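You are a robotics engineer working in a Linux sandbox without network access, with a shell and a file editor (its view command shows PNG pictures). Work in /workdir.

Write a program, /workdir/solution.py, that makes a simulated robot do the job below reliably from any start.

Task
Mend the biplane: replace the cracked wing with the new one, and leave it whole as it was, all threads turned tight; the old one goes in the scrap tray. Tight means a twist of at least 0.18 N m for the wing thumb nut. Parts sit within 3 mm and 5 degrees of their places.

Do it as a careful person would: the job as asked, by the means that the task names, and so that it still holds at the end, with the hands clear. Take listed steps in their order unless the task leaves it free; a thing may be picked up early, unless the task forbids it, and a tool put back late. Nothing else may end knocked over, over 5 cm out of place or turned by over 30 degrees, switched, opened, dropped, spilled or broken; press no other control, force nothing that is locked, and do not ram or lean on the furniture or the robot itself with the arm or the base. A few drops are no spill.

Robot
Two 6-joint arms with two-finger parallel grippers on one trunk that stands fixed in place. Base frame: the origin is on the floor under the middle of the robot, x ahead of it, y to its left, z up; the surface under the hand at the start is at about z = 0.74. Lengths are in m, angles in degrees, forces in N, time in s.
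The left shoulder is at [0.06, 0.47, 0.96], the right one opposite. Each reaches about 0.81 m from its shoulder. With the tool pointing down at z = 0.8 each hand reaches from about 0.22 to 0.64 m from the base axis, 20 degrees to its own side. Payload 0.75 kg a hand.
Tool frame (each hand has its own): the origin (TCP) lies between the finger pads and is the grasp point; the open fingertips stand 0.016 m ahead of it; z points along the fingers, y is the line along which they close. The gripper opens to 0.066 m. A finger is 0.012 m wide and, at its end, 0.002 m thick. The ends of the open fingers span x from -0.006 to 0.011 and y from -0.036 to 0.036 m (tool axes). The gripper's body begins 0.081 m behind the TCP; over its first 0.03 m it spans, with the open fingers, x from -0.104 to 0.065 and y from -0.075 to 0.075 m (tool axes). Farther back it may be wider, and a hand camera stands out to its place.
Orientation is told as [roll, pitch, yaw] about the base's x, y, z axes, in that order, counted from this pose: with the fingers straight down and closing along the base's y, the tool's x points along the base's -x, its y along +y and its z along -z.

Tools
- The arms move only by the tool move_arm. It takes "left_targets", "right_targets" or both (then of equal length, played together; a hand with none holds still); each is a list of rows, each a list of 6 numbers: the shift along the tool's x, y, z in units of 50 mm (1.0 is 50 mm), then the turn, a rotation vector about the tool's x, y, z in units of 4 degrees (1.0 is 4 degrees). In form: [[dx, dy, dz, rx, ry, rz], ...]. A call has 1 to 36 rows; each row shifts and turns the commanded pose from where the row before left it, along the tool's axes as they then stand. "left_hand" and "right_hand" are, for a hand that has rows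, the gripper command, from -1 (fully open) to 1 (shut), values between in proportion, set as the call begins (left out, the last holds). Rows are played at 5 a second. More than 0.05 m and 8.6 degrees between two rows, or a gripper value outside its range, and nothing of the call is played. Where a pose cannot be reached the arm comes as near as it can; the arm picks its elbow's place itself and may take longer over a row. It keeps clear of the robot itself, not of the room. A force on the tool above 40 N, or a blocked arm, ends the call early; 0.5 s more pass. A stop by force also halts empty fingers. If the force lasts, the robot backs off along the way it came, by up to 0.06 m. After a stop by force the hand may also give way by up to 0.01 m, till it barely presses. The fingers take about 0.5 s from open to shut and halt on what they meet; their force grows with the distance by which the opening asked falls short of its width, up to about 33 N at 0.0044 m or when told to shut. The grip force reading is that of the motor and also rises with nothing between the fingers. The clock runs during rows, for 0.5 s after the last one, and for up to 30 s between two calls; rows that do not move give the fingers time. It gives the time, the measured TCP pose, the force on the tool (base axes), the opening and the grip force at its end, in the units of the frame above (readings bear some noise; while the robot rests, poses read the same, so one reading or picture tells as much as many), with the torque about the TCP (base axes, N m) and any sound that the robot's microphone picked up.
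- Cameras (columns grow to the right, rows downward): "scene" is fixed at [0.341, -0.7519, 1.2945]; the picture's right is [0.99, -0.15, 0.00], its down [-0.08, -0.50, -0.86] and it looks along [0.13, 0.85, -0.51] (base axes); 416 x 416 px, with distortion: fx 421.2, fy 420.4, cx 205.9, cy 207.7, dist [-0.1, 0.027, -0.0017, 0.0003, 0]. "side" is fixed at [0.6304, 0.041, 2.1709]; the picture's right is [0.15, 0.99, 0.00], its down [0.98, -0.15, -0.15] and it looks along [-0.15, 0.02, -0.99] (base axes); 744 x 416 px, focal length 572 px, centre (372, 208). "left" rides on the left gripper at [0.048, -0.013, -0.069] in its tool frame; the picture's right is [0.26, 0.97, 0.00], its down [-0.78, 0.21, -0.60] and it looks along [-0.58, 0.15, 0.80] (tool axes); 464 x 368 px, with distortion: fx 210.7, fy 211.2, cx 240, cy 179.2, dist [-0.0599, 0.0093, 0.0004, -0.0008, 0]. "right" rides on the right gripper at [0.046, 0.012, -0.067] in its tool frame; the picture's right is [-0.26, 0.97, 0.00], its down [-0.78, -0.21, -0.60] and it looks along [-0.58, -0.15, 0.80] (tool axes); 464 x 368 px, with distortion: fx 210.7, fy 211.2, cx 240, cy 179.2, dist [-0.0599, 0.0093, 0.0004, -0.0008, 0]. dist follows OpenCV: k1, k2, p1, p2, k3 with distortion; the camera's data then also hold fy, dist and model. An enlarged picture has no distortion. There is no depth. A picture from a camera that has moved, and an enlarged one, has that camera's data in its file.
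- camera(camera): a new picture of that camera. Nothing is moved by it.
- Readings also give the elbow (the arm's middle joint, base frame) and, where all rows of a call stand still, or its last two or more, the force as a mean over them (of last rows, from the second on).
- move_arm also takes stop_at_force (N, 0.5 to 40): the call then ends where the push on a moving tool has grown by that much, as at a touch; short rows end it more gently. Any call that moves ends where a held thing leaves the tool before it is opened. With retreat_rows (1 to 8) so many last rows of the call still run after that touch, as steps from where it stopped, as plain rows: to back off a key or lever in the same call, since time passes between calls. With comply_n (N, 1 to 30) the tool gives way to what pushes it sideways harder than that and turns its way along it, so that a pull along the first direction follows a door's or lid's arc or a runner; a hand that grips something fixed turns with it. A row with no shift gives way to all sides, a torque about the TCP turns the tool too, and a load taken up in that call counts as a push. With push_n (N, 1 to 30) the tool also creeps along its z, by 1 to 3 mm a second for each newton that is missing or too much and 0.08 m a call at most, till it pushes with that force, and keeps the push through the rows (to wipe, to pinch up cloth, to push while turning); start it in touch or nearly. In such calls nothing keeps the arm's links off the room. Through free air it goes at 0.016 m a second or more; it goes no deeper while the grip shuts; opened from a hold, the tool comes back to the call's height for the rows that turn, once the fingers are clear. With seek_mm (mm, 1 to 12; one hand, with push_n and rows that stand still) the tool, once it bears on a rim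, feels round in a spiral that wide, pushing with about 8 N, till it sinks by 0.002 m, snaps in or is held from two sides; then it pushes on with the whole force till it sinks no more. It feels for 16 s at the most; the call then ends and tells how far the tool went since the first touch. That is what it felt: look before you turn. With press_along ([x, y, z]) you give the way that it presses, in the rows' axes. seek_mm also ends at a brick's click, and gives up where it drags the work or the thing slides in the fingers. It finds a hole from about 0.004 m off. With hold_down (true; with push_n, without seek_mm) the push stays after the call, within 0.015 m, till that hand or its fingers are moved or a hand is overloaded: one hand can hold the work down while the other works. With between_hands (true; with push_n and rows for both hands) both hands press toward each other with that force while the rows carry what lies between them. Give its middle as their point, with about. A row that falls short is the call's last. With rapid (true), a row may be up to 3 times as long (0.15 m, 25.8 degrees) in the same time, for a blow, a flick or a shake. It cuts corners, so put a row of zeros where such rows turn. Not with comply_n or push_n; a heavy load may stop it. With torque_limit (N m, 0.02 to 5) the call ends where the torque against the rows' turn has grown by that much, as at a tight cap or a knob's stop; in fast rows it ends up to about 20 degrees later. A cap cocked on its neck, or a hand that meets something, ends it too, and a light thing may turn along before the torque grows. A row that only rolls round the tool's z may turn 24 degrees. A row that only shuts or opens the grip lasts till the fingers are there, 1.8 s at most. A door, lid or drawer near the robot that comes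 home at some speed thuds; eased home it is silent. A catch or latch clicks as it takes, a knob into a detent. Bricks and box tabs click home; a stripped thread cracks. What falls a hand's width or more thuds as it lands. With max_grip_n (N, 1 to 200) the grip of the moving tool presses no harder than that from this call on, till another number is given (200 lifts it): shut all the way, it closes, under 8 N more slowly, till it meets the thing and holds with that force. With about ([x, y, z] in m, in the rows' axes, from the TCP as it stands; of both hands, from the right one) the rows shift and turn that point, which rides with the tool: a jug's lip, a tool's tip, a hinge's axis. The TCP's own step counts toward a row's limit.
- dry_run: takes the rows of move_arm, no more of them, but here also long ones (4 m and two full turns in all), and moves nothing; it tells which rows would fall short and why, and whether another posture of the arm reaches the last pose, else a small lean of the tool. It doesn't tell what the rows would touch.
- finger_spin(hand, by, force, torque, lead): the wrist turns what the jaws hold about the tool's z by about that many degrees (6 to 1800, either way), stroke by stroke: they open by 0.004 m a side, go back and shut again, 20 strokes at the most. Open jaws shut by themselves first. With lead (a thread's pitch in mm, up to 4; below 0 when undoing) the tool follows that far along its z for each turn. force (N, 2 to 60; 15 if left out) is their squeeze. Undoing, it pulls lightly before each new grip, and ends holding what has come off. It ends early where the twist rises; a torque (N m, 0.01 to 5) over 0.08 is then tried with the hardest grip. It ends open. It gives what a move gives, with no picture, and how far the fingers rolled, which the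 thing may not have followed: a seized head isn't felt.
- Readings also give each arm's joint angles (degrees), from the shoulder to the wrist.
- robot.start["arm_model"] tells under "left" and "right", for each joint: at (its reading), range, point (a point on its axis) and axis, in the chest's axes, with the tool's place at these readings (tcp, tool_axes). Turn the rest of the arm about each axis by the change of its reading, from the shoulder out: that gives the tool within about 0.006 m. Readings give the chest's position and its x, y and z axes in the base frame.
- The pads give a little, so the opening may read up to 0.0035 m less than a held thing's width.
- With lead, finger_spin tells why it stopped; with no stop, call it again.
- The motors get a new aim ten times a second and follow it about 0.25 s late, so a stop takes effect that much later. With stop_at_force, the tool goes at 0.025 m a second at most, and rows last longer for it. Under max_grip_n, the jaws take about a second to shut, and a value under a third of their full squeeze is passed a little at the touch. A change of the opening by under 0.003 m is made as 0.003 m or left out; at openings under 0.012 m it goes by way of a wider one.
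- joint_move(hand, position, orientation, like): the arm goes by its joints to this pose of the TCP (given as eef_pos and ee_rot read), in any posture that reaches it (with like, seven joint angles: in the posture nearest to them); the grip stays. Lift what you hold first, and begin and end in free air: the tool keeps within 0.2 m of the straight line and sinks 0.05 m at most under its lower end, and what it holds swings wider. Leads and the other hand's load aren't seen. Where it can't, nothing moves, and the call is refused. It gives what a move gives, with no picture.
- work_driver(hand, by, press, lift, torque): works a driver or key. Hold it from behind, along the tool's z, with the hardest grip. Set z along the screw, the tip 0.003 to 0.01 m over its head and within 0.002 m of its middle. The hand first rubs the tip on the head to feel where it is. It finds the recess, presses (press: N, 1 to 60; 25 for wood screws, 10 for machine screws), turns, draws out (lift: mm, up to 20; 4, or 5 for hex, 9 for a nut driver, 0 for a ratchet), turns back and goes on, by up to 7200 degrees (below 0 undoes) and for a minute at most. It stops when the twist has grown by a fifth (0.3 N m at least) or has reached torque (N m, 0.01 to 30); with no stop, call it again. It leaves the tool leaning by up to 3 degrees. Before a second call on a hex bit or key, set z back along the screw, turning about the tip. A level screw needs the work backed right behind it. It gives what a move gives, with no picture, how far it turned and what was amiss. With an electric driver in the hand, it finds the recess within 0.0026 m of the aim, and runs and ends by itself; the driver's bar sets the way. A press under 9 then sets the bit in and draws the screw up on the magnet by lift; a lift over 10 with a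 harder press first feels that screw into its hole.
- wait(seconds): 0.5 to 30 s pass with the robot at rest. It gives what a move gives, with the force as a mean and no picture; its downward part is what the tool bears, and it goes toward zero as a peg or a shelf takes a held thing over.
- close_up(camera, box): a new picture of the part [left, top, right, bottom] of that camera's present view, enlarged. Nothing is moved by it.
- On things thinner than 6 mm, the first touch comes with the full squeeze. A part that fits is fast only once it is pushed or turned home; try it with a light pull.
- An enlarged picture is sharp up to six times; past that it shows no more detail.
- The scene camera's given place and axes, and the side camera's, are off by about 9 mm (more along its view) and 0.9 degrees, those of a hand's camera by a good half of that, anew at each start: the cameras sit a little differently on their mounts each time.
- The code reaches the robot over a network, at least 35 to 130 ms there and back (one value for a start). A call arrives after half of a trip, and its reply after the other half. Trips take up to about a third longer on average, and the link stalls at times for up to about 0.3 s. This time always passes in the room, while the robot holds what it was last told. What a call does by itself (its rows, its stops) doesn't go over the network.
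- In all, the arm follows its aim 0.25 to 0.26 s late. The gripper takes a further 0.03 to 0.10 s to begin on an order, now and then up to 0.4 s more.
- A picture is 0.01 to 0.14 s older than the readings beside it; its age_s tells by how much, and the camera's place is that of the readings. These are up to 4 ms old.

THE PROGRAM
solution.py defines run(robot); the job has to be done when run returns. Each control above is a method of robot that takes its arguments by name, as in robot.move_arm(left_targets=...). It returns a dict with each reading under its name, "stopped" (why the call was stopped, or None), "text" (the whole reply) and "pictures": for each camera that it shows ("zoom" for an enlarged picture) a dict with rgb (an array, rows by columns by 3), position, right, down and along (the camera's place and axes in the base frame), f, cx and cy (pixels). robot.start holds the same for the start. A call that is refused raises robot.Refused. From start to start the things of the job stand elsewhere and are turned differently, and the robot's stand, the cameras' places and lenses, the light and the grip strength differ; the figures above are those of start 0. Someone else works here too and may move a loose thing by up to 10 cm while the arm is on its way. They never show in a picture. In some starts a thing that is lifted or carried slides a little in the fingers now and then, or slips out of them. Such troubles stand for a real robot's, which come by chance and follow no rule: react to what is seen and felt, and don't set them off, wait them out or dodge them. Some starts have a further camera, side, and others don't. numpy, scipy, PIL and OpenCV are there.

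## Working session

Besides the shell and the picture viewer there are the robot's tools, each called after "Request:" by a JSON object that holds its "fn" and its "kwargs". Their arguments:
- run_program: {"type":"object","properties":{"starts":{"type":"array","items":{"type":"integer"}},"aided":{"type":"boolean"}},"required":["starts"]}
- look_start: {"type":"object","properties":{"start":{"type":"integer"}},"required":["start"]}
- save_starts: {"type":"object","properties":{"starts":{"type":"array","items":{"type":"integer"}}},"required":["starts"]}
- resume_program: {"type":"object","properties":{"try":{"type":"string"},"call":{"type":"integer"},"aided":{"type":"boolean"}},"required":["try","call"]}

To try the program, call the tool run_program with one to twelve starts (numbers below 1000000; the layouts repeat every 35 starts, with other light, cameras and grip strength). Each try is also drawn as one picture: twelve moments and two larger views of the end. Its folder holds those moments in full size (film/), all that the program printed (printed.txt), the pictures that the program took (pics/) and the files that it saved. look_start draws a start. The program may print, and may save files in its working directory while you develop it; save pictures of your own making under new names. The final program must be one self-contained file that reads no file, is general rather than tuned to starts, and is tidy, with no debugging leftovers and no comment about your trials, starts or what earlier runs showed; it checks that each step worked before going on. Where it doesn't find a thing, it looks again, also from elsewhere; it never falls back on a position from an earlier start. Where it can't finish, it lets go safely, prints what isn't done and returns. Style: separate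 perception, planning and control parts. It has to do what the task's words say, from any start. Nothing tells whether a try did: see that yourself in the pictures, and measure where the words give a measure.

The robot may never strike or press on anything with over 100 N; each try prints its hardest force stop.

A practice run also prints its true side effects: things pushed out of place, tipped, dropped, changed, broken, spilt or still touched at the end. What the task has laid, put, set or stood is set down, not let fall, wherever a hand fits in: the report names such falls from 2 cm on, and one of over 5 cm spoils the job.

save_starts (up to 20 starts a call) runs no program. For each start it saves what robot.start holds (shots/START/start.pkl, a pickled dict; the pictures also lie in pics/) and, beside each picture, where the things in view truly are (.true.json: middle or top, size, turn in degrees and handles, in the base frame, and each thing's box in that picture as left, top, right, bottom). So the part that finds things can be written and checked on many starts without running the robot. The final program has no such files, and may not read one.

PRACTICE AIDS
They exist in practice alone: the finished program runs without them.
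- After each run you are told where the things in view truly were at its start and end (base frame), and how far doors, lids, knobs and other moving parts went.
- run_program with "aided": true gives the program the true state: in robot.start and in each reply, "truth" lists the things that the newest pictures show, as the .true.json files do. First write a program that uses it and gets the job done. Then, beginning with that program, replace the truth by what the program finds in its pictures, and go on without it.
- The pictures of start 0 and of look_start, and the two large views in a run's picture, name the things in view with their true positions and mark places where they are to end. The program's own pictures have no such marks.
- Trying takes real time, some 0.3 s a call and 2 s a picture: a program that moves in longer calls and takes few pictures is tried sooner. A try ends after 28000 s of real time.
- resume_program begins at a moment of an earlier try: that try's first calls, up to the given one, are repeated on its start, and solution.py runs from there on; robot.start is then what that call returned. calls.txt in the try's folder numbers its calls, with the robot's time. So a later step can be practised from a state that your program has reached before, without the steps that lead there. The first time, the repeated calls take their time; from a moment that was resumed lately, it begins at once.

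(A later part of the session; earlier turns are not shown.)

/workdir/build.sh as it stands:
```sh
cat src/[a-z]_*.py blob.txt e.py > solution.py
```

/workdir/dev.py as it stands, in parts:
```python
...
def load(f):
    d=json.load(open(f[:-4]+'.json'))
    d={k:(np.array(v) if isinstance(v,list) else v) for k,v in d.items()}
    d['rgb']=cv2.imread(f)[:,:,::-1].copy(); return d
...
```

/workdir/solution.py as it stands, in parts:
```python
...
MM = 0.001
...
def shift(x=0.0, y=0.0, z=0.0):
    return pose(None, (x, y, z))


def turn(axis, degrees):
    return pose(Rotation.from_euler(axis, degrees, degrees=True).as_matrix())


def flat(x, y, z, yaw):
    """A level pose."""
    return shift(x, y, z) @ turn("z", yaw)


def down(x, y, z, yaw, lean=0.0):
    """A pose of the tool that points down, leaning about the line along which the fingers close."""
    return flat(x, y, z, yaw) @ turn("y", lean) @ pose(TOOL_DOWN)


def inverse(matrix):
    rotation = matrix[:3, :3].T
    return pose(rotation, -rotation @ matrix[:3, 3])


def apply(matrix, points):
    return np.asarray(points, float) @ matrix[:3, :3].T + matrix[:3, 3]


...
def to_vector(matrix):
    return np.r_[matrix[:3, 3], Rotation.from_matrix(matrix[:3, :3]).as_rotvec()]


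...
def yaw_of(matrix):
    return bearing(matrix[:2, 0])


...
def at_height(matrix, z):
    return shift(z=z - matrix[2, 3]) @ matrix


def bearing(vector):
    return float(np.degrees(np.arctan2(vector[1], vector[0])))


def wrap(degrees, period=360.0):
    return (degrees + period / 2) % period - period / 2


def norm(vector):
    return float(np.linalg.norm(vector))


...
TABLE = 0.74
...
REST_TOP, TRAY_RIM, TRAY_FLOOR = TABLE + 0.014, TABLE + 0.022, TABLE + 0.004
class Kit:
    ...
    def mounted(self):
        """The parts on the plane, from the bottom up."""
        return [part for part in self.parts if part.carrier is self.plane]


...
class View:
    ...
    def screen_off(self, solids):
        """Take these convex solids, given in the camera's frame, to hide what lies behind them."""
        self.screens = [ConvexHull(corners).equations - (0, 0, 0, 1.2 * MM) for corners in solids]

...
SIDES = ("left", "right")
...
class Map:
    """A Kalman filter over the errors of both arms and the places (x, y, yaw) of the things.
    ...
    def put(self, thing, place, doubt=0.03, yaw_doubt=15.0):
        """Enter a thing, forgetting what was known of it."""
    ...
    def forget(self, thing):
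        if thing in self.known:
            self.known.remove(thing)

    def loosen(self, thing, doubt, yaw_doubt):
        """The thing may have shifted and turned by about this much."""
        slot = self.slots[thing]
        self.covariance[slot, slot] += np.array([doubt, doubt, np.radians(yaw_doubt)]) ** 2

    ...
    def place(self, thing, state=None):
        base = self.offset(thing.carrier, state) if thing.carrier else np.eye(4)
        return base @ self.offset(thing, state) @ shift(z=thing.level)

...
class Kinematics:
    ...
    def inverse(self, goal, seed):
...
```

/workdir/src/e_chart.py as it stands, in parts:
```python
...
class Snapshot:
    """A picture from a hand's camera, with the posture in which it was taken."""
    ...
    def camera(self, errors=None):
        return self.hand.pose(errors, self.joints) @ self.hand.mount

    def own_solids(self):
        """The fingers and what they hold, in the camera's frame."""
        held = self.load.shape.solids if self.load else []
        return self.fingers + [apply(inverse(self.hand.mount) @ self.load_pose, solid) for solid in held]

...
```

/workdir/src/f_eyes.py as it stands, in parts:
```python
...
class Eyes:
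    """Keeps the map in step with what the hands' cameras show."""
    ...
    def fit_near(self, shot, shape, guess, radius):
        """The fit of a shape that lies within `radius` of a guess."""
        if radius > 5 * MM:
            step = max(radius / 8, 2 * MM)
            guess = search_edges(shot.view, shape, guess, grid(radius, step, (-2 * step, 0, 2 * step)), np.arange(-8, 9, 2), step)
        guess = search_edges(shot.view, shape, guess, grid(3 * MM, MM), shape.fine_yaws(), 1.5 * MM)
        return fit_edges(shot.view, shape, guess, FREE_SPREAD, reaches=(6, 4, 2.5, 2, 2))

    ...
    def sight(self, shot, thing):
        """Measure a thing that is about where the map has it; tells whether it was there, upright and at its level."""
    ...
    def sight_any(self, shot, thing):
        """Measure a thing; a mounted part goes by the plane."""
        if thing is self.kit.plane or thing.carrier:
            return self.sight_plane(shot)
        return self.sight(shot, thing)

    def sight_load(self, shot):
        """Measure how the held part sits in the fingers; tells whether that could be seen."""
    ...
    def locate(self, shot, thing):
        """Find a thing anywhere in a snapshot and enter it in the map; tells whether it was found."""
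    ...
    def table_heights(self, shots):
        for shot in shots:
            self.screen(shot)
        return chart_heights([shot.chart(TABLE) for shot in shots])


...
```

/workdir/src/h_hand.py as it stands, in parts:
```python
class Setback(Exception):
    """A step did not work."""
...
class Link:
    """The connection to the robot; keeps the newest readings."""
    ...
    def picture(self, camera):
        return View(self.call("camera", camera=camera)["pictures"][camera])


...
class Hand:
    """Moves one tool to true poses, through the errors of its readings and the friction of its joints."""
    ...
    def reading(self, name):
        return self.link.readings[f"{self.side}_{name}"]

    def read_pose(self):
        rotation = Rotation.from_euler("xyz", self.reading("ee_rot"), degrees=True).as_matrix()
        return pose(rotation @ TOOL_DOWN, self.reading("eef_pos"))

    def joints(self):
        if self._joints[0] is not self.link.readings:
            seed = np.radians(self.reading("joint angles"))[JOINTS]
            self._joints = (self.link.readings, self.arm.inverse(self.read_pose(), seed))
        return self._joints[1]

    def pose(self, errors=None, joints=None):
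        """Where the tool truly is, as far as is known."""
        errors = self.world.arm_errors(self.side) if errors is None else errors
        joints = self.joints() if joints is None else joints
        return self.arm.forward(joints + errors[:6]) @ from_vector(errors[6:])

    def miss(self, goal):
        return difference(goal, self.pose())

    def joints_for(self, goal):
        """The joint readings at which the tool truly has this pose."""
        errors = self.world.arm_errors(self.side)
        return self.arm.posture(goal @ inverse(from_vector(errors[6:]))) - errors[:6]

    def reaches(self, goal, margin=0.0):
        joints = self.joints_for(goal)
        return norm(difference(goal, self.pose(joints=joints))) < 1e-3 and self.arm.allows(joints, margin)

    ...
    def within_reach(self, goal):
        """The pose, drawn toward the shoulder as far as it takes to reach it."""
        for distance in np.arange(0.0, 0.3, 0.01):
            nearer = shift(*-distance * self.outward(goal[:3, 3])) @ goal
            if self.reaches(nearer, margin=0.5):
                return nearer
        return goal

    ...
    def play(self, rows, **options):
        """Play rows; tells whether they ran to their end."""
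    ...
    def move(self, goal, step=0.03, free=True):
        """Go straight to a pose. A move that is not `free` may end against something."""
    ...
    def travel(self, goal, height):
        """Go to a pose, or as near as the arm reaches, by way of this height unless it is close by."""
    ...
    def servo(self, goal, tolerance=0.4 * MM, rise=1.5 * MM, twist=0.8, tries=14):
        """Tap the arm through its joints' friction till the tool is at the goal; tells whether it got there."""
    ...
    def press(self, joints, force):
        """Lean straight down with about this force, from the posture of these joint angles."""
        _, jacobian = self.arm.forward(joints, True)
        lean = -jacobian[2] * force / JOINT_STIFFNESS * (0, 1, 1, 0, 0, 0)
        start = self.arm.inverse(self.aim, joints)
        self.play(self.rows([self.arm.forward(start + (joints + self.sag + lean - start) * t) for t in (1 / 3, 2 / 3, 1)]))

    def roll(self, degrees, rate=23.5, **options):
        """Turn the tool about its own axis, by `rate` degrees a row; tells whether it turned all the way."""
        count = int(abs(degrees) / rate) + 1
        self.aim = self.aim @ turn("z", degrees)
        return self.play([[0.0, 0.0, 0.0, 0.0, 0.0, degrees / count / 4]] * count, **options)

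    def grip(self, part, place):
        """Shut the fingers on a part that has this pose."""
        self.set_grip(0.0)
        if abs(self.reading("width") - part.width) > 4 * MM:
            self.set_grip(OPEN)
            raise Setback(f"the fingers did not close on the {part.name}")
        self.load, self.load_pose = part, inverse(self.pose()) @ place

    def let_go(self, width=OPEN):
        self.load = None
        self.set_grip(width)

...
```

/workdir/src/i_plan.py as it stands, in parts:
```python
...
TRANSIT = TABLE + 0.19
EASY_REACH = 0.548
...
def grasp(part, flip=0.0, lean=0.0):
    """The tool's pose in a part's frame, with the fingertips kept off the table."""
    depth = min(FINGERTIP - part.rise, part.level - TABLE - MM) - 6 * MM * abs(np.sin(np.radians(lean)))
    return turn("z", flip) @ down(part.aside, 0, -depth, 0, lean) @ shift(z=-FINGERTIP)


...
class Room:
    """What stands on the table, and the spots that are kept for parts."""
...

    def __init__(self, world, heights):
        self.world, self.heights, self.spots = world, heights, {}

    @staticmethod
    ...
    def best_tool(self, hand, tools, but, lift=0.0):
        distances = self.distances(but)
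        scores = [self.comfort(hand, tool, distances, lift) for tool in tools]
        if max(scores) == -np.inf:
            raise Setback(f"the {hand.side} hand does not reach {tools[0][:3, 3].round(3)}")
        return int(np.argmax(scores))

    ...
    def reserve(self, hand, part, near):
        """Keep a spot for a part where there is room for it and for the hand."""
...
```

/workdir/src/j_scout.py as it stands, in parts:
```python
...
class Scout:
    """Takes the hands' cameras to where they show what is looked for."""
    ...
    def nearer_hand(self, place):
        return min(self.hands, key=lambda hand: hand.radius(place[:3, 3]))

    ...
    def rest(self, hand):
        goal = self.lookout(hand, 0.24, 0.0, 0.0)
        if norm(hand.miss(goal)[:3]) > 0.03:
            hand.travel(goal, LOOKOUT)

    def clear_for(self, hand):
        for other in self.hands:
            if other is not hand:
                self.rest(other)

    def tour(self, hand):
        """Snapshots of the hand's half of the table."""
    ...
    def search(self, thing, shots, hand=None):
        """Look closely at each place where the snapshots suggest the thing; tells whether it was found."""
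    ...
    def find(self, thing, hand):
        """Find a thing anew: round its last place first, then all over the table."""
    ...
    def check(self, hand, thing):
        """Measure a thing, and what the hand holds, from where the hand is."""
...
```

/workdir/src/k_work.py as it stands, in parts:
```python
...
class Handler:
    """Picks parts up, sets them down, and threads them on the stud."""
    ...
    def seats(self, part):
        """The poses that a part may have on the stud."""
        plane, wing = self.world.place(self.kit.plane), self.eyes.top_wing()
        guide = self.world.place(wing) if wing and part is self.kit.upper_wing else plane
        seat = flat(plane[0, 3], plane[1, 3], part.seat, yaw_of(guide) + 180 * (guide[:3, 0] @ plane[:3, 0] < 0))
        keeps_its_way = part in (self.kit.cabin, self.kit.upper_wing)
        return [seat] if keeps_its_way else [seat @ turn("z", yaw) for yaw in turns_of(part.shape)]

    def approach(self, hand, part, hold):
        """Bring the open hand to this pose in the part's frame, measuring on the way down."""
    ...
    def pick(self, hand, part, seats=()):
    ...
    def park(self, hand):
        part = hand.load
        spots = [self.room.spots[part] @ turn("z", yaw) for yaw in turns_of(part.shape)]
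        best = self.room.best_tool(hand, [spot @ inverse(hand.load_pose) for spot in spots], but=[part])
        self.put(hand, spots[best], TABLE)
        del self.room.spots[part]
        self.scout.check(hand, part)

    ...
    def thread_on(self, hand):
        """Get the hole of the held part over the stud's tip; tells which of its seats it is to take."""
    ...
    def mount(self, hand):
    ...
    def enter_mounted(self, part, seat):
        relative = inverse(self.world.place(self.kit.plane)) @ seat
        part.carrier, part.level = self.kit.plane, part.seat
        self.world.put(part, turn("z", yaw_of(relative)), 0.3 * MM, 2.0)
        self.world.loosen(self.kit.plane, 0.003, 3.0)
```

```bash
cd /workdir && cat > src/l_nut.py <<'E'
# =============================================================================
# Control: the thumb nut
# =============================================================================

PITCH, THREAD_TURNS = MM, 6.0
ROLL_END = 162.0
TIGHT = 0.26


class NutWork:
    """Turns the thumb nut stroke by stroke, leaning on it so that the light plane does not turn along."""

    def __init__(self, handler):
        self.handler, self.scout, self.room = handler, handler.scout, handler.room
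        self.kit, self.eyes, self.world, self.nut = handler.kit, handler.eyes, handler.world, handler.kit.nut

    def hold(self, hand, roll):
        """The grasp on the nut that has the wrist at this roll."""
        hold = grasp(self.nut)
        return hold @ turn("z", roll - np.degrees(hand.joints_for(self.world.place(self.nut) @ hold)[5]))

    def turned(self, degrees):
        self.nut.level = np.clip(self.nut.level - PITCH * degrees / 360, self.nut.seat, self.nut.seat + THREAD_TURNS * PITCH)

    def regrip(self, hand, roll):
        hand.press(hand.joints(), 0.0)
        hand.let_go(0.045)
        hand.roll(roll - hand.wrist_roll())
        self.world.loosen(self.kit.plane, 0.001, 2.0)
        self.scout.check(hand, self.kit.plane)
        goal = self.world.place(self.nut) @ self.hold(hand, roll)
        hand.servo(goal, tolerance=0.8 * MM, twist=1.5, tries=6)
        hand.grip(self.nut, self.world.place(self.nut))

    def undo(self, hand):
        """Unscrew the nut; ends with it in the hand, clear of the stud."""
        self.handler.approach(hand, self.nut, self.hold(hand, ROLL_END))
        hand.grip(self.nut, self.world.place(self.nut))
        posture = hand.joints()
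        hand.press(posture, 18.0)
        hand.roll(-30.0, rate=4.0)
        for stroke in range(14):
            if stroke:
                self.regrip(hand, ROLL_END)
                posture = hand.joints()
            hand.press(np.r_[posture[:5], hand.joints()[5]], 6.0)
            degrees = -ROLL_END - hand.wrist_roll()
            hand.roll(degrees)
            self.turned(degrees)
            if stroke >= 6 and self.comes_off(hand):
                return
        raise Setback("the thumb nut does not come off")

    def comes_off(self, hand):
        """Lift the nut; if the plane comes along, set it down again."""
        hand.press(hand.joints(), 0.0)
        start = hand.pose()
        hand.load_pose = inverse(start) @ self.world.place(self.nut)
        hand.move(shift(z=0.016) @ start, step=0.004, free=False)
        self.world.forget(self.nut)
        self.world.loosen(self.kit.plane, 0.002, 3.0)
        if self.eyes.sight(Snapshot(hand), self.kit.upper_wing):
            self.nut.carrier = None
            return True
        hand.move(start, step=0.004, free=False)
        self.world.known.append(self.nut)
        return False

    def twist(self, hand):
        """The torque with which the nut resists being screwed down."""
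        return -float(np.dot(hand.reading("torque"), hand.read_pose()[:3, 2]))

    def start_thread(self, hand):
        which = self.handler.thread_on(hand)
        self.handler.enter_mounted(self.nut, self.handler.seats(self.nut)[which])
        self.nut.level = self.nut.seat + THREAD_TURNS * PITCH

    def tighten(self, hand):
        for stroke in range(12):
            if stroke:
                self.regrip(hand, -ROLL_END)
            posture = hand.joints()
            near_seat = self.nut.level < self.nut.seat + 2.2 * PITCH
            hand.press(posture, 12.0 if near_seat else 6.0)
            start = hand.wrist_roll()
            complete = hand.roll(ROLL_END - start, rate=5.0 if near_seat else 23.5, torque_limit=0.12)
            self.turned(hand.wrist_roll() - start)
            trace("stroke", stroke, round(hand.wrist_roll() - start), round(self.nut.level, 4), round(self.twist(hand), 3), hand.reading("ft_force"), round(hand.pose()[2, 3], 4))  #DEV
            if not complete and self.draw_up(hand, posture):
                hand.press(hand.joints(), 0.0)
                hand.let_go()
                self.nut.level = self.nut.seat
                hand.move(hand.within_reach(shift(z=0.04) @ hand.pose()))
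                return
        raise Setback("the thumb nut does not come tight")

    def draw_up(self, hand, posture):
        """Turn on by small steps till the nut is tight; tells whether it got there within the wrist's range."""
        hand.press(np.r_[posture[:5], hand.joints()[5]], 18.0)
        for _ in range(40):
            trace("twist", round(hand.wrist_roll(), 1), round(self.twist(hand), 3), hand.reading("ft_force"))  #DEV
            if self.twist(hand) >= TIGHT:
                return True
            if hand.wrist_roll() > ROLL_END + 8:
                break
            hand.roll(1.5)
        return False


E
cat > src/m_scrap.py <<'E'
# =============================================================================
# Control: passing the cracked wing to the other hand
# =============================================================================

MEETING_POINT = (0.36, 0.0, TABLE + 0.31)


def hand_over(giver, taker, eyes):
    """The giver holds the wing upright between the arms, and the taker grips it from its other face."""
    wing = giver.load
    hold = grasp(wing, 0.0 if giver.load_pose[0, 0] < 0 else 180.0)
    giver.travel(down(*MEETING_POINT, -90 * giver.sign, -90) @ inverse(hold) @ inverse(giver.load_pose), LOOKOUT - 0.05)
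    eyes.sight_load(Snapshot(giver))
    face = giver.pose() @ giver.load_pose @ shift(z=-wing.height) @ turn("x", 180)
    hold = hold @ shift(x=2 * wing.aside)
    for gap, radius in ((0.09, 0.032), (0.04, 0.008)):
        taker.move(face @ hold @ shift(z=-gap))
        shot = Snapshot(taker)
        shot.view.screen_off(shot.own_solids())
        fit = eyes.fit_near(shot, wing.shape, inverse(shot.camera()) @ face, radius)
        trace("handover", fit.matched, round(fit.share, 2), to_vector(inverse(face) @ shot.camera() @ fit.placed) * S6)  #DEV
        if not fit.good:
            raise Setback(f"the {taker.side} hand does not see the {wing.name}")
        face = shot.camera() @ fit.placed
    taker.move(face @ hold, step=0.01, free=False)
    giver.play([[0.0] * 6])
    taker.grip(wing, face)
    giver.let_go()
    giver.move(giver.pose() @ shift(z=-0.07))


E
cat > src/n_job.py <<'E'
# =============================================================================
# The job
# =============================================================================

ATTEMPTS = 5


class Job:
    def __init__(self, robot):
        self.link, self.kit = Link(robot), Kit()
        self.world = Map(self.kit.things)
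        self.hands = [Hand(self.link, self.world, side) for side in SIDES]
        self.eyes = Eyes(self.kit, self.world)
        self.scout = Scout(self.hands, self.eyes)
        self.room = Room(self.world)
        self.handler = Handler(self.kit, self.scout, self.room)
        self.nut_work = NutWork(self.handler)
        self.worker = self.helper = self.plane_home = None

    def steps(self):
        kit = self.kit
        return [("find the things", self.survey),
                ("bring the plane within reach", self.draw_plane_near),
                ("take off the thumb nut", self.take_off_nut),
                ("take off the upper wing", lambda: self.take_off(kit.upper_wing)),
                ("take off the cabin", lambda: self.take_off(kit.cabin)),
                ("put the cracked wing in the scrap tray", self.scrap_old_wing),
                ("put on the new wing", lambda: self.put_on(kit.new_wing)),
                ("put on the cabin", lambda: self.put_on(kit.cabin)),
                ("put on the upper wing", lambda: self.put_on(kit.upper_wing)),
                ("put on and tighten the thumb nut", self.put_on_nut),
                ("put the plane back in its place", self.return_plane)]

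    def survey(self):
        kit, world = self.kit, self.world
        shots = [shot for hand in self.hands[::-1] for shot in self.scout.tour(hand)]
        for part in kit.mounted():
            world.put(part, np.eye(4), 0.3 * MM, 2.0)
            world.forget(part)
        for thing in (kit.new_wing, kit.plane):
            if not self.scout.search(thing, shots):
                raise Setback(f"the {thing.name} is nowhere to be seen")
        world.known += kit.mounted()
        self.plane_home = world.place(kit.plane)
        self.worker = self.scout.nearer_hand(self.plane_home)
        self.helper, = (hand for hand in self.hands if hand is not self.worker)
        if not any(self.eyes.locate(shot, kit.tray) for shot in shots) and not self.scout.search(kit.tray, shots):
            raise Setback("the scrap tray is nowhere to be seen")
        for shot in shots:
            for thing in (kit.new_wing, kit.plane, kit.tray):
                self.eyes.sight_any(shot, thing)
        self.room.heights = self.eyes.table_heights([shot for shot in shots if shot.hand is self.worker])

    def draw_plane_near(self):
        stud = self.world.place(self.kit.plane)[:3, 3]
        excess = self.worker.radius(stud) - EASY_REACH
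        if excess > 0.008:
            self.nut_work.slide_plane(self.worker, stud - excess * self.worker.outward(stud))

    def return_plane(self):
        if norm(self.world.place(self.kit.plane)[:2, 3] - self.plane_home[:2, 3]) > 0.04:
            self.nut_work.slide_plane(self.worker, self.plane_home[:3, 3])

    def take_off_nut(self):
        kit = self.kit
        for part in (kit.upper_wing, kit.cabin, kit.nut):
            self.room.reserve(self.worker, part, self.world.place(kit.plane)[:3, 3])
        if kit.nut.carrier:
            self.nut_work.undo(self.worker)
        self.take_off(kit.nut)

    def take_off(self, part):
        if part.carrier:
            self.handler.pick(self.worker, part)
        if self.worker.load is part:
            self.handler.park(self.worker)

    def scrap_old_wing(self):
        wing, tray, hand = self.kit.old_wing, self.kit.tray, self.helper
        if not hand.load:
            if not self.worker.load:
                self.handler.pick(self.worker, wing)
            hand_over(self.worker, hand, self.eyes)
        self.scout.clear_for(hand)
        for look in (90.0, None):
            places = [at_height(self.world.place(tray), TRAY_FLOOR + wing.height) @ turn("z", yaw) for yaw in (0, 180)]
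            tools = [place @ inverse(hand.load_pose) for place in places]
            best = self.room.best_tool(hand, tools, but=[tray])
            if look:
                across = -look * np.sign(hand.joints_for(tools[best])[5])
                hand.travel(at_height(tools[best], TRANSIT) @ turn("z", across), TRANSIT)
                self.scout.check(hand, tray)
        self.handler.put(hand, places[best], TRAY_FLOOR)

    def put_on(self, part):
        if self.worker.load is not part:
            self.handler.pick(self.worker, part, self.handler.seats(part))
        self.handler.mount(self.worker)

    def put_on_nut(self):
        nut = self.kit.nut
        if not nut.carrier:
            if self.worker.load is not nut:
                self.handler.pick(self.worker, nut)
            self.nut_work.start_thread(self.worker)
        self.nut_work.tighten(self.worker)

    def recover(self, setback):
        if isinstance(setback, Lost):
            self.scout.find(setback.thing, self.helper if setback.thing is self.kit.tray else self.worker)
        else:
            raise setback

    def attempt(self, step):
        setback = None
        for _ in range(ATTEMPTS):
            try:
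                if setback:
                    self.recover(setback)
                return step()
            except Lost as trouble:
                print(f"Setback: {trouble}.")
                trace("SETBACK", trouble)  #DEV
                setback = trouble
        raise setback

    def run(self):
        steps = self.steps()
        for number, (name, step) in enumerate(steps):
            if skip(self, number, name): continue  #DEV
            self.attempt(step)
        for hand in self.hands:
            self.scout.rest(hand)


E
python3 - <<'E'
p='/workdir/src/h_hand.py';s=open(p).read()
s=s.replace('''    def miss(self, goal):
''','''    def wrist_roll(self):
        return float(np.degrees(self.joints()[5]))

    def miss(self, goal):
''')
open(p,'w').write(s)
p='/workdir/src/i_plan.py';s=open(p).read()
s=s.replace('''    def __init__(self, world, heights):
        self.world, self.heights, self.spots = world, heights, {}
''','''    def __init__(self, world):
        self.world, self.heights, self.spots = world, np.zeros(CELLS.shape[:2], np.float32), {}
''')
open(p,'w').write(s)
p='/workdir/src/l_nut.py';s=open(p).read()
s=s.replace('''    def twist(self, hand):
''','''    def slide_plane(self, hand, target):
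        """Take the plane by its tight nut and slide it till the stud stands at this point."""
        start = self.world.place(self.nut)
        ends = start, shift(*(target - start[:3, 3])[:2]) @ start
        outward = bearing(hand.outward(start[:3, 3])) - yaw_of(start)
        holds = [grasp(self.nut, outward, lean) for lean in range(0, -36, -5)]
        holds = [hold for hold in holds if all(hand.reaches(shift(z=0.03) @ end @ hold, margin=2.0) for end in ends)]
        if not holds:
            raise Setback("the plane is out of reach")
        self.handler.approach(hand, self.nut, holds[0])
        hand.grip(self.nut, self.world.place(self.nut))
        way = shift(*(target - self.world.place(self.nut)[:3, 3])[:2])
        goal = way @ hand.pose()
        hand.move(shift(z=2 * MM) @ goal, step=0.005, free=False)
        hand.move(goal, free=False)
        hand.let_go()
        self.world.put(self.kit.plane, way @ self.world.place(self.kit.plane), 0.005, 5.0)
        hand.move(hand.within_reach(shift(z=0.03) @ hand.pose()))
        self.scout.check(hand, self.kit.plane)

    def twist(self, hand):
''')
open(p,'w').write(s)
E
cat > src/z_dev.py <<'E'
import pickle, sys, time, io, zlib, base64
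np.set_printoptions(precision=2, suppress=True, linewidth=200)
S6=np.array([1000,1000,1000,57.3,57.3,57.3])
LOG = []; BASE=[0]; TRUTH = {}; FIRST=[0]; LAST=[99]; AIDED=[False]; BLOB=None
OUT = open('out.txt', 'w')
def trace(*a): print(len(LOG)+BASE[0], *a, file=OUT, flush=True)
_call = Link.call
def _logged(self, name, **k):
    r = _call(self, name, **k)
    keep = dict(r) if name=='camera' else {a:b for a,b in r.items() if a!='pictures'}
    LOG.append((len(LOG) + 1+BASE[0], name, k, keep, {a: b for a, b in self.readings.items() if a != 'pictures'}))
    for t in r.get('truth') or []:
        if 'centre' in t: TRUTH[t['name']] = t
    x=extra(r) if name=='move_arm' else ''
    if any(w in x.lower() for w in('sound','heard','thud','click','crack')): trace('TEXT',x)
    return r
Link.call = _logged
NAMES={'biplane':'biplane fuselage','cabin':'red cabin block','thumb nut':'wing thumb nut'}
def truth(name):
    t = TRUTH[NAMES.get(name,name)]; return flat(t['centre'][0], t['centre'][1], t['foot_top_z'][1], t['yaw'])
def extra(r):
    return ' | '.join(l for l in r['text'].split('\n') if not l.startswith(('left_', 'right_', 'chest', 'time', 'left joints', 'right joints')))
def tt(*names): trace('   truth',[(n,TRUTH[n]['centre'],TRUTH[n]['yaw'],TRUTH[n]['tilt']) for n in names or TRUTH if n in TRUTH])
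def probe(hand,part,tag):
    if not AIDED[0]: return
    hand.link.picture(hand.side)
    t=TRUTH.get(NAMES.get(part.name,part.name));f=TRUTH.get('biplane fuselage')
    if t and f:
        F=flat(*f['centre'],f['yaw']);d=apply(inverse(F),t['centre'])*1000-(0,-33.6,0)
        trace('PROBE',tag,part.name,'off',d[:2].round(1),'z',t['foot_top_z'],'yaw',wrap(t['yaw']-f['yaw'],180),'tilt',t['tilt'],'plane',f['centre'],f['yaw'],f['tilt'])
class Dump(pickle.Pickler):
    def persistent_id(self,o):
        if isinstance(o,type) and globals().get(o.__name__) is o and o.__module__==Job.__module__: return o.__name__
        if o is self.robot: return 'robot'
        if isinstance(o,dict) and 'rgb' in o: return 'none'
class Load(pickle.Unpickler):
    def persistent_load(self,n): return self.robot if n=='robot' else None if n=='none' else globals()[n]
def skip(job,number,name):
    if number<FIRST[0] or number>LAST[0]: return True
    trace('=====',number,name,'t',job.link.readings['time'])
    f=open(f'ck_{number}.pkl','wb');pickle.dump((len(LOG)+BASE[0],number),f);d=Dump(f);d.robot=job.link.robot;d.dump((job,TRUTH));f.close()
    return False
def run(robot):
    AIDED[0]='truth' in robot.start
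    for t in robot.start.get('truth', []):
        if 'centre' in t: TRUTH[t['name']] = t
    try:
        if BLOB:
            f=io.BytesIO(zlib.decompress(base64.b64decode(BLOB)));BASE[0],FIRST[0]=pickle.load(f);l=Load(f);l.robot=robot;job,T=l.load();job.link.readings=robot.start
            for k,v in T.items(): TRUTH.setdefault(k,v)
        else: job=Job(robot)
        experiment(job)
    except Exception:
        import traceback; trace(traceback.format_exc()); print('EXC',traceback.format_exc().split('\n')[-2])
    finally: pickle.dump((robot.start, LOG), open('log.pkl', 'wb'))
E
cat > blob.py <<'E'
import sys,pickle,base64,zlib,glob
f=glob.glob(f'runs/{sys.argv[1]}*/ck_{sys.argv[2]}.pkl')[0]
open('blob.txt','w').write('BLOB=%r\n'%base64.b64encode(zlib.compress(open(f,'rb').read())).decode());print(f,'call',pickle.load(open(f,'rb')))
E
cat > e.py <<'E'
def experiment(job):
    job.run()
E
: > blob.txt; sh build.sh; python3 -c "
import solution" ; rm -f out.txt; python3 -m pyflakes solution.py 2>&1 | head
```

```text
python3.13: No module named pyflakes
```

Request:
{"fn": "run_program", "kwargs": {"starts": [0,4], "aided": true}}

```text
start 0: the program ran to its end; ended at 213 s after 177 calls; force stops 0; side effects: plane upper is still touched; plane nut is still touched; picture: runs/018_start0/film.png
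truly, at the start (base frame, m): biplane fuselage middle [0.451, 0.126, 0.799], turned 140.0 degrees; new wing middle [0.472, 0.361, 0.757], turned -72.0 degrees; red cabin block middle [0.473, 0.152, 0.822], turned 140.0 degrees; upper wing middle [0.473, 0.152, 0.822], turned 140.0 degrees; wing thumb nut middle [0.473, 0.152, 0.852], turned 140.0 degrees; cracked wing middle [0.473, 0.152, 0.801], turned 140.0 degrees; scrap tray top [0.55, -0.2, 0.744], turned -90.0 degrees; scrap tray middle [0.55, -0.2, 0.751], turned -90.0 degrees
truly, at the end (base frame, m): biplane fuselage middle [0.445, 0.127, 0.799], turned 136.0 degrees; new wing middle [0.472, 0.361, 0.757], turned -72.0 degrees; red cabin block middle [0.468, 0.151, 0.822], turned 136.0 degrees; upper wing middle [0.468, 0.151, 0.822], turned 136.0 degrees; wing thumb nut middle [0.468, 0.152, 0.852], turned 165.0 degrees; cracked wing middle [0.468, 0.151, 0.801], turned 136.0 degrees; scrap tray top [0.55, -0.2, 0.744], turned -90.0 degrees; leaflet middle [0.776, 0.101, 0.873], turned -82.0 degrees; scrap tray middle [0.55, -0.2, 0.751], turned -90.0 degrees
EXC <run_path>.Setback: the left hand does not reach [0.46 0.15 0.88]

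start 4: the program ran to its end; ended at 155 s after 91 calls; force stops 0; side effects: none; picture: runs/018_start4/film.png
truly, at the start (base frame, m): biplane fuselage middle [0.385, 0.092, 0.799], turned -166.0 degrees; new wing middle [0.424, 0.362, 0.757], turned -79.0 degrees; red cabin block middle [0.377, 0.125, 0.822], turned -166.0 degrees; upper wing middle [0.377, 0.125, 0.822], turned -166.0 degrees; wing thumb nut middle [0.377, 0.125, 0.852], turned -166.0 degrees; cracked wing middle [0.377, 0.125, 0.801], turned -166.0 degrees; scrap tray top [0.5, -0.25, 0.744], turned -90.0 degrees; wing rest middle [0.424, 0.362, 0.747], turned -79.0 degrees; scrap tray middle [0.5, -0.25, 0.751], turned -90.0 degrees
truly, at the end (base frame, m): biplane fuselage middle [0.385, 0.092, 0.799], turned -166.0 degrees; new wing middle [0.424, 0.362, 0.757], turned -79.0 degrees; red cabin block middle [0.377, 0.125, 0.822], turned -166.0 degrees; upper wing middle [0.377, 0.125, 0.822], turned -166.0 degrees; wing thumb nut middle [0.376, 0.125, 0.854], turned 120.0 degrees; cracked wing middle [0.377, 0.125, 0.801], turned -166.0 degrees; scrap tray top [0.5, -0.25, 0.744], turned -90.0 degrees; wing rest middle [0.424, 0.362, 0.747], turned -79.0 degrees; leaflet middle [0.696, 0.006, 0.873], turned -96.0 degrees; scrap tray middle [0.5, -0.25, 0.751], turned -90.0 degrees
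Setback: the biplane is not where it was last seen.
Setback: the thumb nut is not where it was last seen.
Setback: the biplane is not where it was last seen.
Setback: the biplane is not where it was last seen.
Setback: the thumb nut is not where it was last seen.
EXC <run_path>.Lost: the thumb nut is not where it was last seen
```

```bash
cd /workdir && grep -v ' move ' runs/018_start0/out.txt | cut -c1-170 | head -120
```

```text
0 ===== 0 find the things t 0.0
21 guess new wing [480. 352. 760.] 254 0.81
21 update new wing 254 0.81 [ 0.01 -0.    0.22 -3.12  2.02  0.06] 2.6
24 guess upper wing [476. 136. 846.] 113 0.17
24 guess upper wing [436. 168. 846.] 93 0.11
26 guess upper wing [456. 152. 846.] 164 0.66
26 facing [(44, np.float64(0.3)), (37, np.float64(0.09))]
26 update upper wing 164 0.66 [ 0.01  0.    0.15 -0.7  -1.37 -0.  ] 2.5
26 guess scrap tray [ 560. -168.  762.] 99 0.76
26 update scrap tray 99 0.76 [ 0.23  0.75  1.99 -7.2  -4.18 -0.41] 21.0
26 update scrap tray 103 0.76 [-0.1  -2.03 -3.56 -1.27  0.67 -0.41] 2.5
26 no sight upper wing 8 0.0
26 no sight biplane 6 0.02
26 update scrap tray 102 0.78 [-10.24   0.84  -9.69  -1.35   1.21  -3.  ] 56.8
26 update scrap tray 102 0.78 [-9.68  1.05 -9.54 -1.35  1.2  -2.9 ] 10.3
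26 no sight scrap tray 54 0.16
26 no sight scrap tray 2 0.0
26 update new wing 116 0.84 [ 6.15 11.67 -2.58 -0.39  1.1  -0.97] 4.2
26 update upper wing 204 0.86 [ 0.72  0.16 -0.17 -0.34 -0.67  0.47] 2.6
26 update biplane 91 0.71 [ 1.64  1.2   4.06 -0.79  0.07  0.13] 7.4
26 update new wing 257 0.76 [-0.21 -0.83  0.88 -0.81  0.57 -0.61] 4.5
26 update upper wing 209 0.85 [ 0.16  0.92  1.58 -0.01 -0.77  0.61] 2.4
26 update biplane 97 0.8 [ 1.28  0.65  3.22 -0.8  -0.45  0.22] 6.5
26 no sight scrap tray 23 0.0
26 update new wing 258 0.8 [-0.08  0.46  3.3  -0.56 -0.46  0.49] 4.0
26 update upper wing 145 0.65 [ 1.64 -0.41  1.    0.44 -0.63 -0.23] 5.8
26 update biplane 29 0.58 [-0.87  0.07  0.08 -0.12  0.23  0.27] 1.2
26 update new wing 155 0.83 [-0.1   0.14  0.7  -1.44 -0.97  0.63] 3.3
26 ===== 1 bring the plane within reach t 46.2
26 ===== 2 take off the thumb nut t 46.2
26 spot upper wing [548. 448. 788.] -60 0.034
26 spot cabin [356. 352. 776.] 15 0.034
26 spot thumb nut [388. 544. 753.] -45 0.032
29 update upper wing 147 0.79 [-1.39 -0.9   0.39 -0.12  0.01 -0.03] 0.4
29 update biplane 70 0.81 [ 0.67 -0.05 -0.92  0.31  0.36  0.27] 1.9
31 update upper wing 144 0.8 [-0.05 -0.23 -0.17  0.07 -0.18  0.01] 0.7
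31 update biplane 58 0.77 [ 0.3  -0.87 -0.36  0.28  0.34  0.04] 2.8
33 servo 1 [-0.38  0.14 -0.64 -0.03  0.16 -0.25]
41 CUT None left hand out of reach, approached as far as the arm can: row 4 (row 4: joint 6 at its end (1 is at the shoulder); short by 0.002 m and 19.0 degrees)
42 update upper wing 130 0.84 [ 0.77  0.1  -0.28  0.2  -0.15  0.47] 1.2
42 update biplane 55 0.8 [-0.21 -0.68  0.46 -0.17  0.26 -0.09] 0.5
45 servo 3 [ 0.3   0.42  1.43 -0.3   0.02  0.85]
51 CUT None left hand out of reach, approached as far as the arm can: row 1 (row 1: joint 6 at its end (1 is at the shoulder); short by 0.001 m and 12.0 degrees)
52 update upper wing 130 0.85 [-0.25  0.43 -0.39  0.11 -0.23 -0.15] 1.8
52 update biplane 56 0.86 [ 0.09 -1.34  0.16  0.01  0.15  0.19] 5.1
58 servo FAILED [ 1.42  2.17  0.69 -0.09  0.01  0.48]
64 CUT None left hand out of reach, approached as far as the arm can: row 1 (row 1: joint 6 at its end (1 is at the shoulder); short by 0.001 m and 10.0 degrees)
65 update upper wing 126 0.86 [-0.86  0.68 -0.23 -0.18 -0.01 -0.6 ] 1.8
65 update biplane 58 0.85 [-0.18 -1.09  0.09 -0.01  0.32  0.11] 3.1
69 servo 4 [ 0.03 -0.21  0.59 -0.69  0.42  1.38]
75 CUT None left hand out of reach, approached as far as the arm can: row 1 (row 1: joint 6 at its end (1 is at the shoulder); short by 0.001 m and 14.0 degrees)
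76 update upper wing 125 0.8 [-0.82  0.25 -0.14  0.03 -0.02 -0.28] 0.8
76 update biplane 50 0.72 [-0.27 -1.37  0.71 -0.15  0.27  0.  ] 2.3
79 servo 3 [-0.03  0.61 -0.59 -0.15  0.3   1.35]
85 CUT None left hand out of reach, approached as far as the arm can: row 1 (row 1: joint 6 at its end (1 is at the shoulder); short by 0.001 m and 14.0 degrees)
86 update upper wing 129 0.8 [-0.57  1.21 -0.06 -0.05 -0.05 -0.28] 1.6
86 update biplane 57 0.85 [-0.49 -1.11  0.95 -0.31  0.38 -0.06] 1.1
92 servo FAILED [-0.26  0.79  2.94  0.3   0.33  0.81]
98 CUT None left hand out of reach, approached as far as the arm can: row 1 (row 1: joint 6 at its end (1 is at the shoulder); short by 0.001 m and 14.0 degrees)
99 update upper wing 128 0.82 [-0.38 -0.19  0.11 -0.09  0.   -0.18] 0.2
99 update biplane 57 0.86 [ 0.07 -0.6  -0.04  0.14 -0.19  0.15] 1.4
105 servo FAILED [ 0.35  2.02  0.52 -0.05  0.47  1.01]
111 update upper wing 83 0.79 [-0.41  2.69  5.77 -0.07 -1.45 -1.04] 282.2
111 update upper wing 83 0.79 [-0.41  2.69  5.77 -0.07 -1.45 -1.04] 266.6
115 CUT None left hand out of reach, approached as far as the arm can: row 1 (row 1: joint 6 at its end (1 is at the shoulder); short by 0.002 m and 14.0 degrees)
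116 update upper wing 127 0.8 [-1.83  2.19 -0.09  0.17 -0.14 -1.17] 0.4
116 update biplane 57 0.81 [-0.21 -0.69  0.5  -0.14  0.35 -0.03] 0.4
122 servo FAILED [ 0.42  0.29  2.99 -0.25 -0.1   0.28]
128 update upper wing 85 0.84 [ 0.54  0.26  5.15  0.31 -1.22 -0.31] 234.2
128 update upper wing 85 0.84 [ 0.54  0.26  5.14  0.31 -1.22 -0.31] 220.2
132 CUT None left hand out of reach, approached as far as the arm can: row 1 (row 1: joint 6 at its end (1 is at the shoulder); short by 0.001 m and 17.0 degrees)
133 update upper wing 128 0.84 [ 2.34  0.33 -0.06  0.01 -0.   -0.48] 0.0
133 update biplane 56 0.83 [ 0.01 -0.65  0.08  0.13  0.29  0.12] 0.8
139 servo FAILED [ 0.56  0.94  1.37 -0.23 -0.12  0.26]
145 update upper wing 84 0.82 [ 1.87  0.36  4.8  -0.15 -1.51 -0.17] 205.3
145 update upper wing 84 0.82 [ 1.87  0.36  4.8  -0.15 -1.51 -0.17] 184.8
149 CUT None left hand out of reach, approached as far as the arm can: row 1 (row 1: joint 6 at its end (1 is at the shoulder); short by 0.001 m and 18.0 degrees)
150 update upper wing 121 0.79 [ 0.31 -0.89  0.15 -0.28  0.   -1.27] 0.3
150 update biplane 56 0.79 [ 0.25 -0.69  0.22  0.21  0.04 -0.08] 1.1
156 servo FAILED [-0.35  0.47  2.6  -0.14 -0.01  0.36]
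162 update upper wing 84 0.77 [ 2.57  1.38  4.46 -0.45 -1.35  1.03] 167.9
162 update upper wing 84 0.77 [ 2.57  1.38  4.46 -0.45 -1.35  1.03] 144.2
166 CUT None left hand out of reach, approached as far as the arm can: row 1 (row 1: joint 6 at its end (1 is at the shoulder); short by 0.001 m and 14.0 degrees)
167 update upper wing 125 0.88 [ 0.75  0.83 -0.05 -0.29 -0.23 -0.18] 1.4
167 update biplane 56 0.79 [ 0.69 -0.7  -0.04  0.15 -0.08 -0.02] 2.5
173 servo FAILED [ 1.36  0.67  3.62 -0.03 -0.29  0.53]
176 CUT None left hand out of reach, approached as far as the arm can: row 1 (row 1: joint 6 at its end (1 is at the shoulder); short by 0.001 m and 3.0 degrees)
177 Traceback (most recent call last):
  File "solution.py", line 1806, in run
    experiment(job)
    ~~~~~~~~~~^^^^^
  File "solution.py", line 1811, in experiment
    job.run()
    ~~~~~~~^^
  File "solution.py", line 1750, in run
    self.attempt(step)
    ~~~~~~~~~~~~^^^^^^
  File "solution.py", line 1739, in attempt
    return step()
  File "solution.py", line 1688, in take_off_nut
    self.nut_work.undo(self.worker)
    ~~~~~~~~~~~~~~~~~~^^^^^^^^^^^^^
  File "solution.py", line 1509, in undo
    if stroke >= 6 and self.comes_off(hand):
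                       ~~~~~~~~~~~~~~^^^^^^
  File "solution.py", line 1518, in comes_off
    hand.move(shift(z=0.016) @ start, step=0.004, free=False)
    ~~~~~~~~~^^^^^^^^^^^^^^^^^^^^^^^^^^^^^^^^^^^^^^^^^^^^^^^^
  File "solution.py", line 1027, in move
    raise Setback(f"the {self.side} hand does not reach {goal[:3, 3].round(3)}")
<run_path>.Setback: the left hand does not reach [0.46 0.15 0.88]
```

```bash
cd /workdir && python3 - <<'E'
import pickle
st,L=pickle.load(open('runs/018_start0/log.pkl','rb'))
for n,name,k,r,rd in L[31:52]:
    kk={x:((len(v),round(sum(a[5] for a in v)*4)) if x.endswith('targets') else v) for x,v in k.items()}
    print(n,name,kk,rd['time'],rd['left_eef_pos'],rd['left_joint angles'][6],rd['left_torque'],rd['left_width'],rd['stopped'] or '')
E
grep -v ' move ' runs/018_start4/out.txt | cut -c1-150 | sed -n '1,14p;28,75p'
```

```text
32 move_arm {'left_targets': (5, 0)} 64.4 [0.4704, 0.1455, 0.8696] -163.4 [-0.12, -0.14, 0.03] 0.0661 
33 move_arm {'left_targets': (3, 0)} 65.7 [0.4715, 0.1453, 0.8672] -163.1 [0.09, 0.2, 0.02] 0.0661 
34 move_arm {'left_targets': (1, 0), 'left_hand': 1.0} 67.1 [0.471, 0.1457, 0.8668] -163.2 [0.21, -0.2, -0.04] 0.0266 
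35 move_arm {'left_targets': (3, 0)} 68.3 [0.4714, 0.1454, 0.866] -163.2 [0.28, 0.16, 0.04] 0.0266 
36 move_arm {'left_targets': (8, -30)} 70.4 [0.4705, 0.1458, 0.863] -133.7 [0.09, 0.1, -0.08] 0.0266 
37 move_arm {'left_targets': (3, 0)} 71.6 [0.4704, 0.1458, 0.8633] -133.5 [-0.11, 0.09, 0.04] 0.0266 
38 move_arm {'left_targets': (2, -28)} 72.5 [0.4704, 0.1457, 0.8634] -105.5 [0.12, -0.07, -0.04] 0.0266 
39 move_arm {'left_targets': (3, 0)} 73.7 [0.47, 0.1461, 0.8635] -105.0 [-0.09, 0.15, 0.1] 0.0266 
40 move_arm {'left_targets': (1, 0), 'left_hand': -0.36363636363636354} 74.7 [0.4705, 0.1456, 0.8636] -105.1 [0.19, 0.14, -0.02] 0.0445 
41 move_arm {'left_targets': (12, 267)} 76.1 [0.4707, 0.1463, 0.864] -175.1 [-0.17, -0.11, 0.03] 0.0445 
42 camera {'camera': 'left'} 76.1 [0.4707, 0.1463, 0.864] -175.1 [-0.17, -0.11, 0.03] 0.0445 
43 move_arm {'left_targets': (4, -13)} 77.7 [0.4698, 0.1454, 0.8642] -162.8 [0.01, -0.08, 0.01] 0.0445 
44 move_arm {'left_targets': (2, 0)} 78.6 [0.4698, 0.146, 0.8646] -163.0 [0.1, 0.23, 0.0] 0.0445 
45 move_arm {'left_targets': (2, 0)} 79.6 [0.4703, 0.1454, 0.865] -163.0 [0.09, 0.22, 0.01] 0.0445 
46 move_arm {'left_targets': (1, 0), 'left_hand': 1.0} 81.0 [0.471, 0.146, 0.8648] -163.0 [-0.3, -0.21, 0.05] 0.0266 
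47 move_arm {'left_targets': (3, 0)} 82.2 [0.4713, 0.146, 0.8645] -163.1 [-0.04, 0.4, 0.02] 0.0266 
48 move_arm {'left_targets': (1, 1)} 83.0 [0.4714, 0.146, 0.8645] -163.9 [-0.02, 0.32, 0.03] 0.0266 
49 move_arm {'left_targets': (3, 0)} 84.1 [0.4712, 0.1461, 0.8646] -163.9 [-0.1, 0.28, 0.04] 0.0266 
50 move_arm {'left_targets': (1, 0), 'left_hand': -0.36363636363636354} 85.0 [0.4714, 0.1464, 0.8647] -164.0 [0.06, 0.23, 0.02] 0.0448 
51 move_arm {'left_targets': (14, 326)} 85.8 [0.4711, 0.1461, 0.8647] -175.3 [-0.12, -0.06, 0.01] 0.0448 
52 camera {'camera': 'left'} 85.8 [0.4711, 0.1461, 0.8647] -175.3 [-0.12, -0.06, 0.01] 0.0448 
0 ===== 0 find the things t 0.0
20 guess new wing [420. 368. 760.] 230 0.72
20 update new wing 230 0.72 [ 0.06  0.09 -0.75 -1.45 -2.18 -0.02] 1.6
23 guess upper wing [364. 124. 846.] 169 0.62
23 facing [(39, np.float64(0.16)), (79, np.float64(0.64))]
23 update upper wing 169 0.62 [-0.08  0.06 -0.14  1.56 -4.4   0.08] 23.3
23 guess scrap tray [ 512. -244.  762.] 80 0.65
23 update scrap tray 80 0.65 [ 0.25 -0.36 15.21 -3.52 -0.68 -0.  ] 2.3
23 no sight upper wing 35 0.2
23 update scrap tray 79 0.8 [ 0.05  0.42  0.73  0.05  0.09 -0.08] 0.0
23 no sight upper wing 63 0.26
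23 update biplane 76 0.76 [ 24.55 -11.44 -12.95  -0.11  -1.46   3.95] 18.9
23 update scrap tray 101 0.73 [ 11.05  -3.01 -10.45  -2.64  -1.89   0.6 ] 37.9
23 update scrap tray 101 0.73 [ 10.77  -2.67 -10.58  -2.6   -1.86   0.52] 22.4
23 ===== 2 take off the thumb nut t 43.4
23 spot upper wing [540. 368. 788.] -75 0.034
23 spot cabin [332. 296. 776.] 15 0.036
23 spot thumb nut [388. 512. 753.] 90 0.032
25 update upper wing 152 0.6 [ 0.15 -1.85 -3.12  0.02 -0.03  0.42] 5.9
25 no sight biplane 45 0.43
27 no sight upper wing 120 0.49
27 update biplane 54 0.56 [ 0.15 -0.12 -0.89  0.86 -0.09  0.07] 1.5
28 servo 0 [ 0.15  0.18 -0.08 -0.33 -0.12 -0.1 ]
37 no sight upper wing 79 0.32
37 no sight biplane 18 0.0
37 SETBACK the biplane is not where it was last seen
40 guess upper wing [372. 116. 846.] 129 0.59
40 facing [(32, np.float64(0.0)), (62, np.float64(0.59))]
40 update upper wing 129 0.59 [ 0.    0.01  0.22  3.25 -1.08  0.03] 10.5
40 spot upper wing [540. 368. 788.] -75 0.034
40 spot cabin [332. 296. 776.] 15 0.036
40 spot thumb nut [388. 512. 753.] 90 0.032
42 no sight upper wing 144 0.54
42 no sight biplane 52 0.38
42 SETBACK the thumb nut is not where it was last seen
45 guess upper wing [376. 116. 846.] 173 0.64
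45 facing [(39, np.float64(0.27)), (77, np.float64(0.53))]
45 update upper wing 173 0.64 [-0.01 -0.01 -0.27  1.71 -1.68  0.03] 7.3
45 spot upper wing [540. 368. 788.] -75 0.034
45 spot cabin [332. 296. 776.] 15 0.036
45 spot thumb nut [388. 512. 753.] 90 0.032
47 update upper wing 155 0.59 [ 1.07 -0.78 -0.9  -0.12  0.3   0.58] 6.8
47 no sight biplane 46 0.34
49 update upper wing 126 0.55 [ 0.68 -0.34 -0.15  0.24  0.34  0.23] 2.9
49 no sight biplane 55 0.47
50 servo 0 [-0.64  0.29  0.54 -0.04  0.13 -0.09]
59 no sight upper wing 75 0.39
59 no sight biplane 24 0.0
59 SETBACK the biplane is not where it was last seen
62 guess upper wing [372. 116. 846.] 142 0.64
62 facing [(40, np.float64(0.24)), (65, np.float64(0.63))]
62 update upper wing 142 0.64 [ 0.    0.03  0.5   3.15 -0.52  0.01] 7.8
62 spot upper wing [540. 368. 788.] -75 0.034
62 spot cabin [332. 296. 776.] 15 0.036
62 spot thumb nut [388. 512. 753.] 90 0.032
64 update upper wing 152 0.57 [ 0.92  0.15 -0.42  0.15  0.3   0.19] 2.1
64 no sight biplane 53 0.38
66 no sight upper wing 119 0.54
66 update biplane 57 0.56 [ 1.02 -0.76  0.    0.32  0.28  0.21] 3.7
68 servo 1 [-0.37  0.06 -0.97 -0.05 -0.05  0.1 ]
77 no sight upper wing 75 0.43
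77 update biplane 43 0.67 [ 0.1   0.62 -1.89  1.56 -0.27 -0.49] 1.4
```

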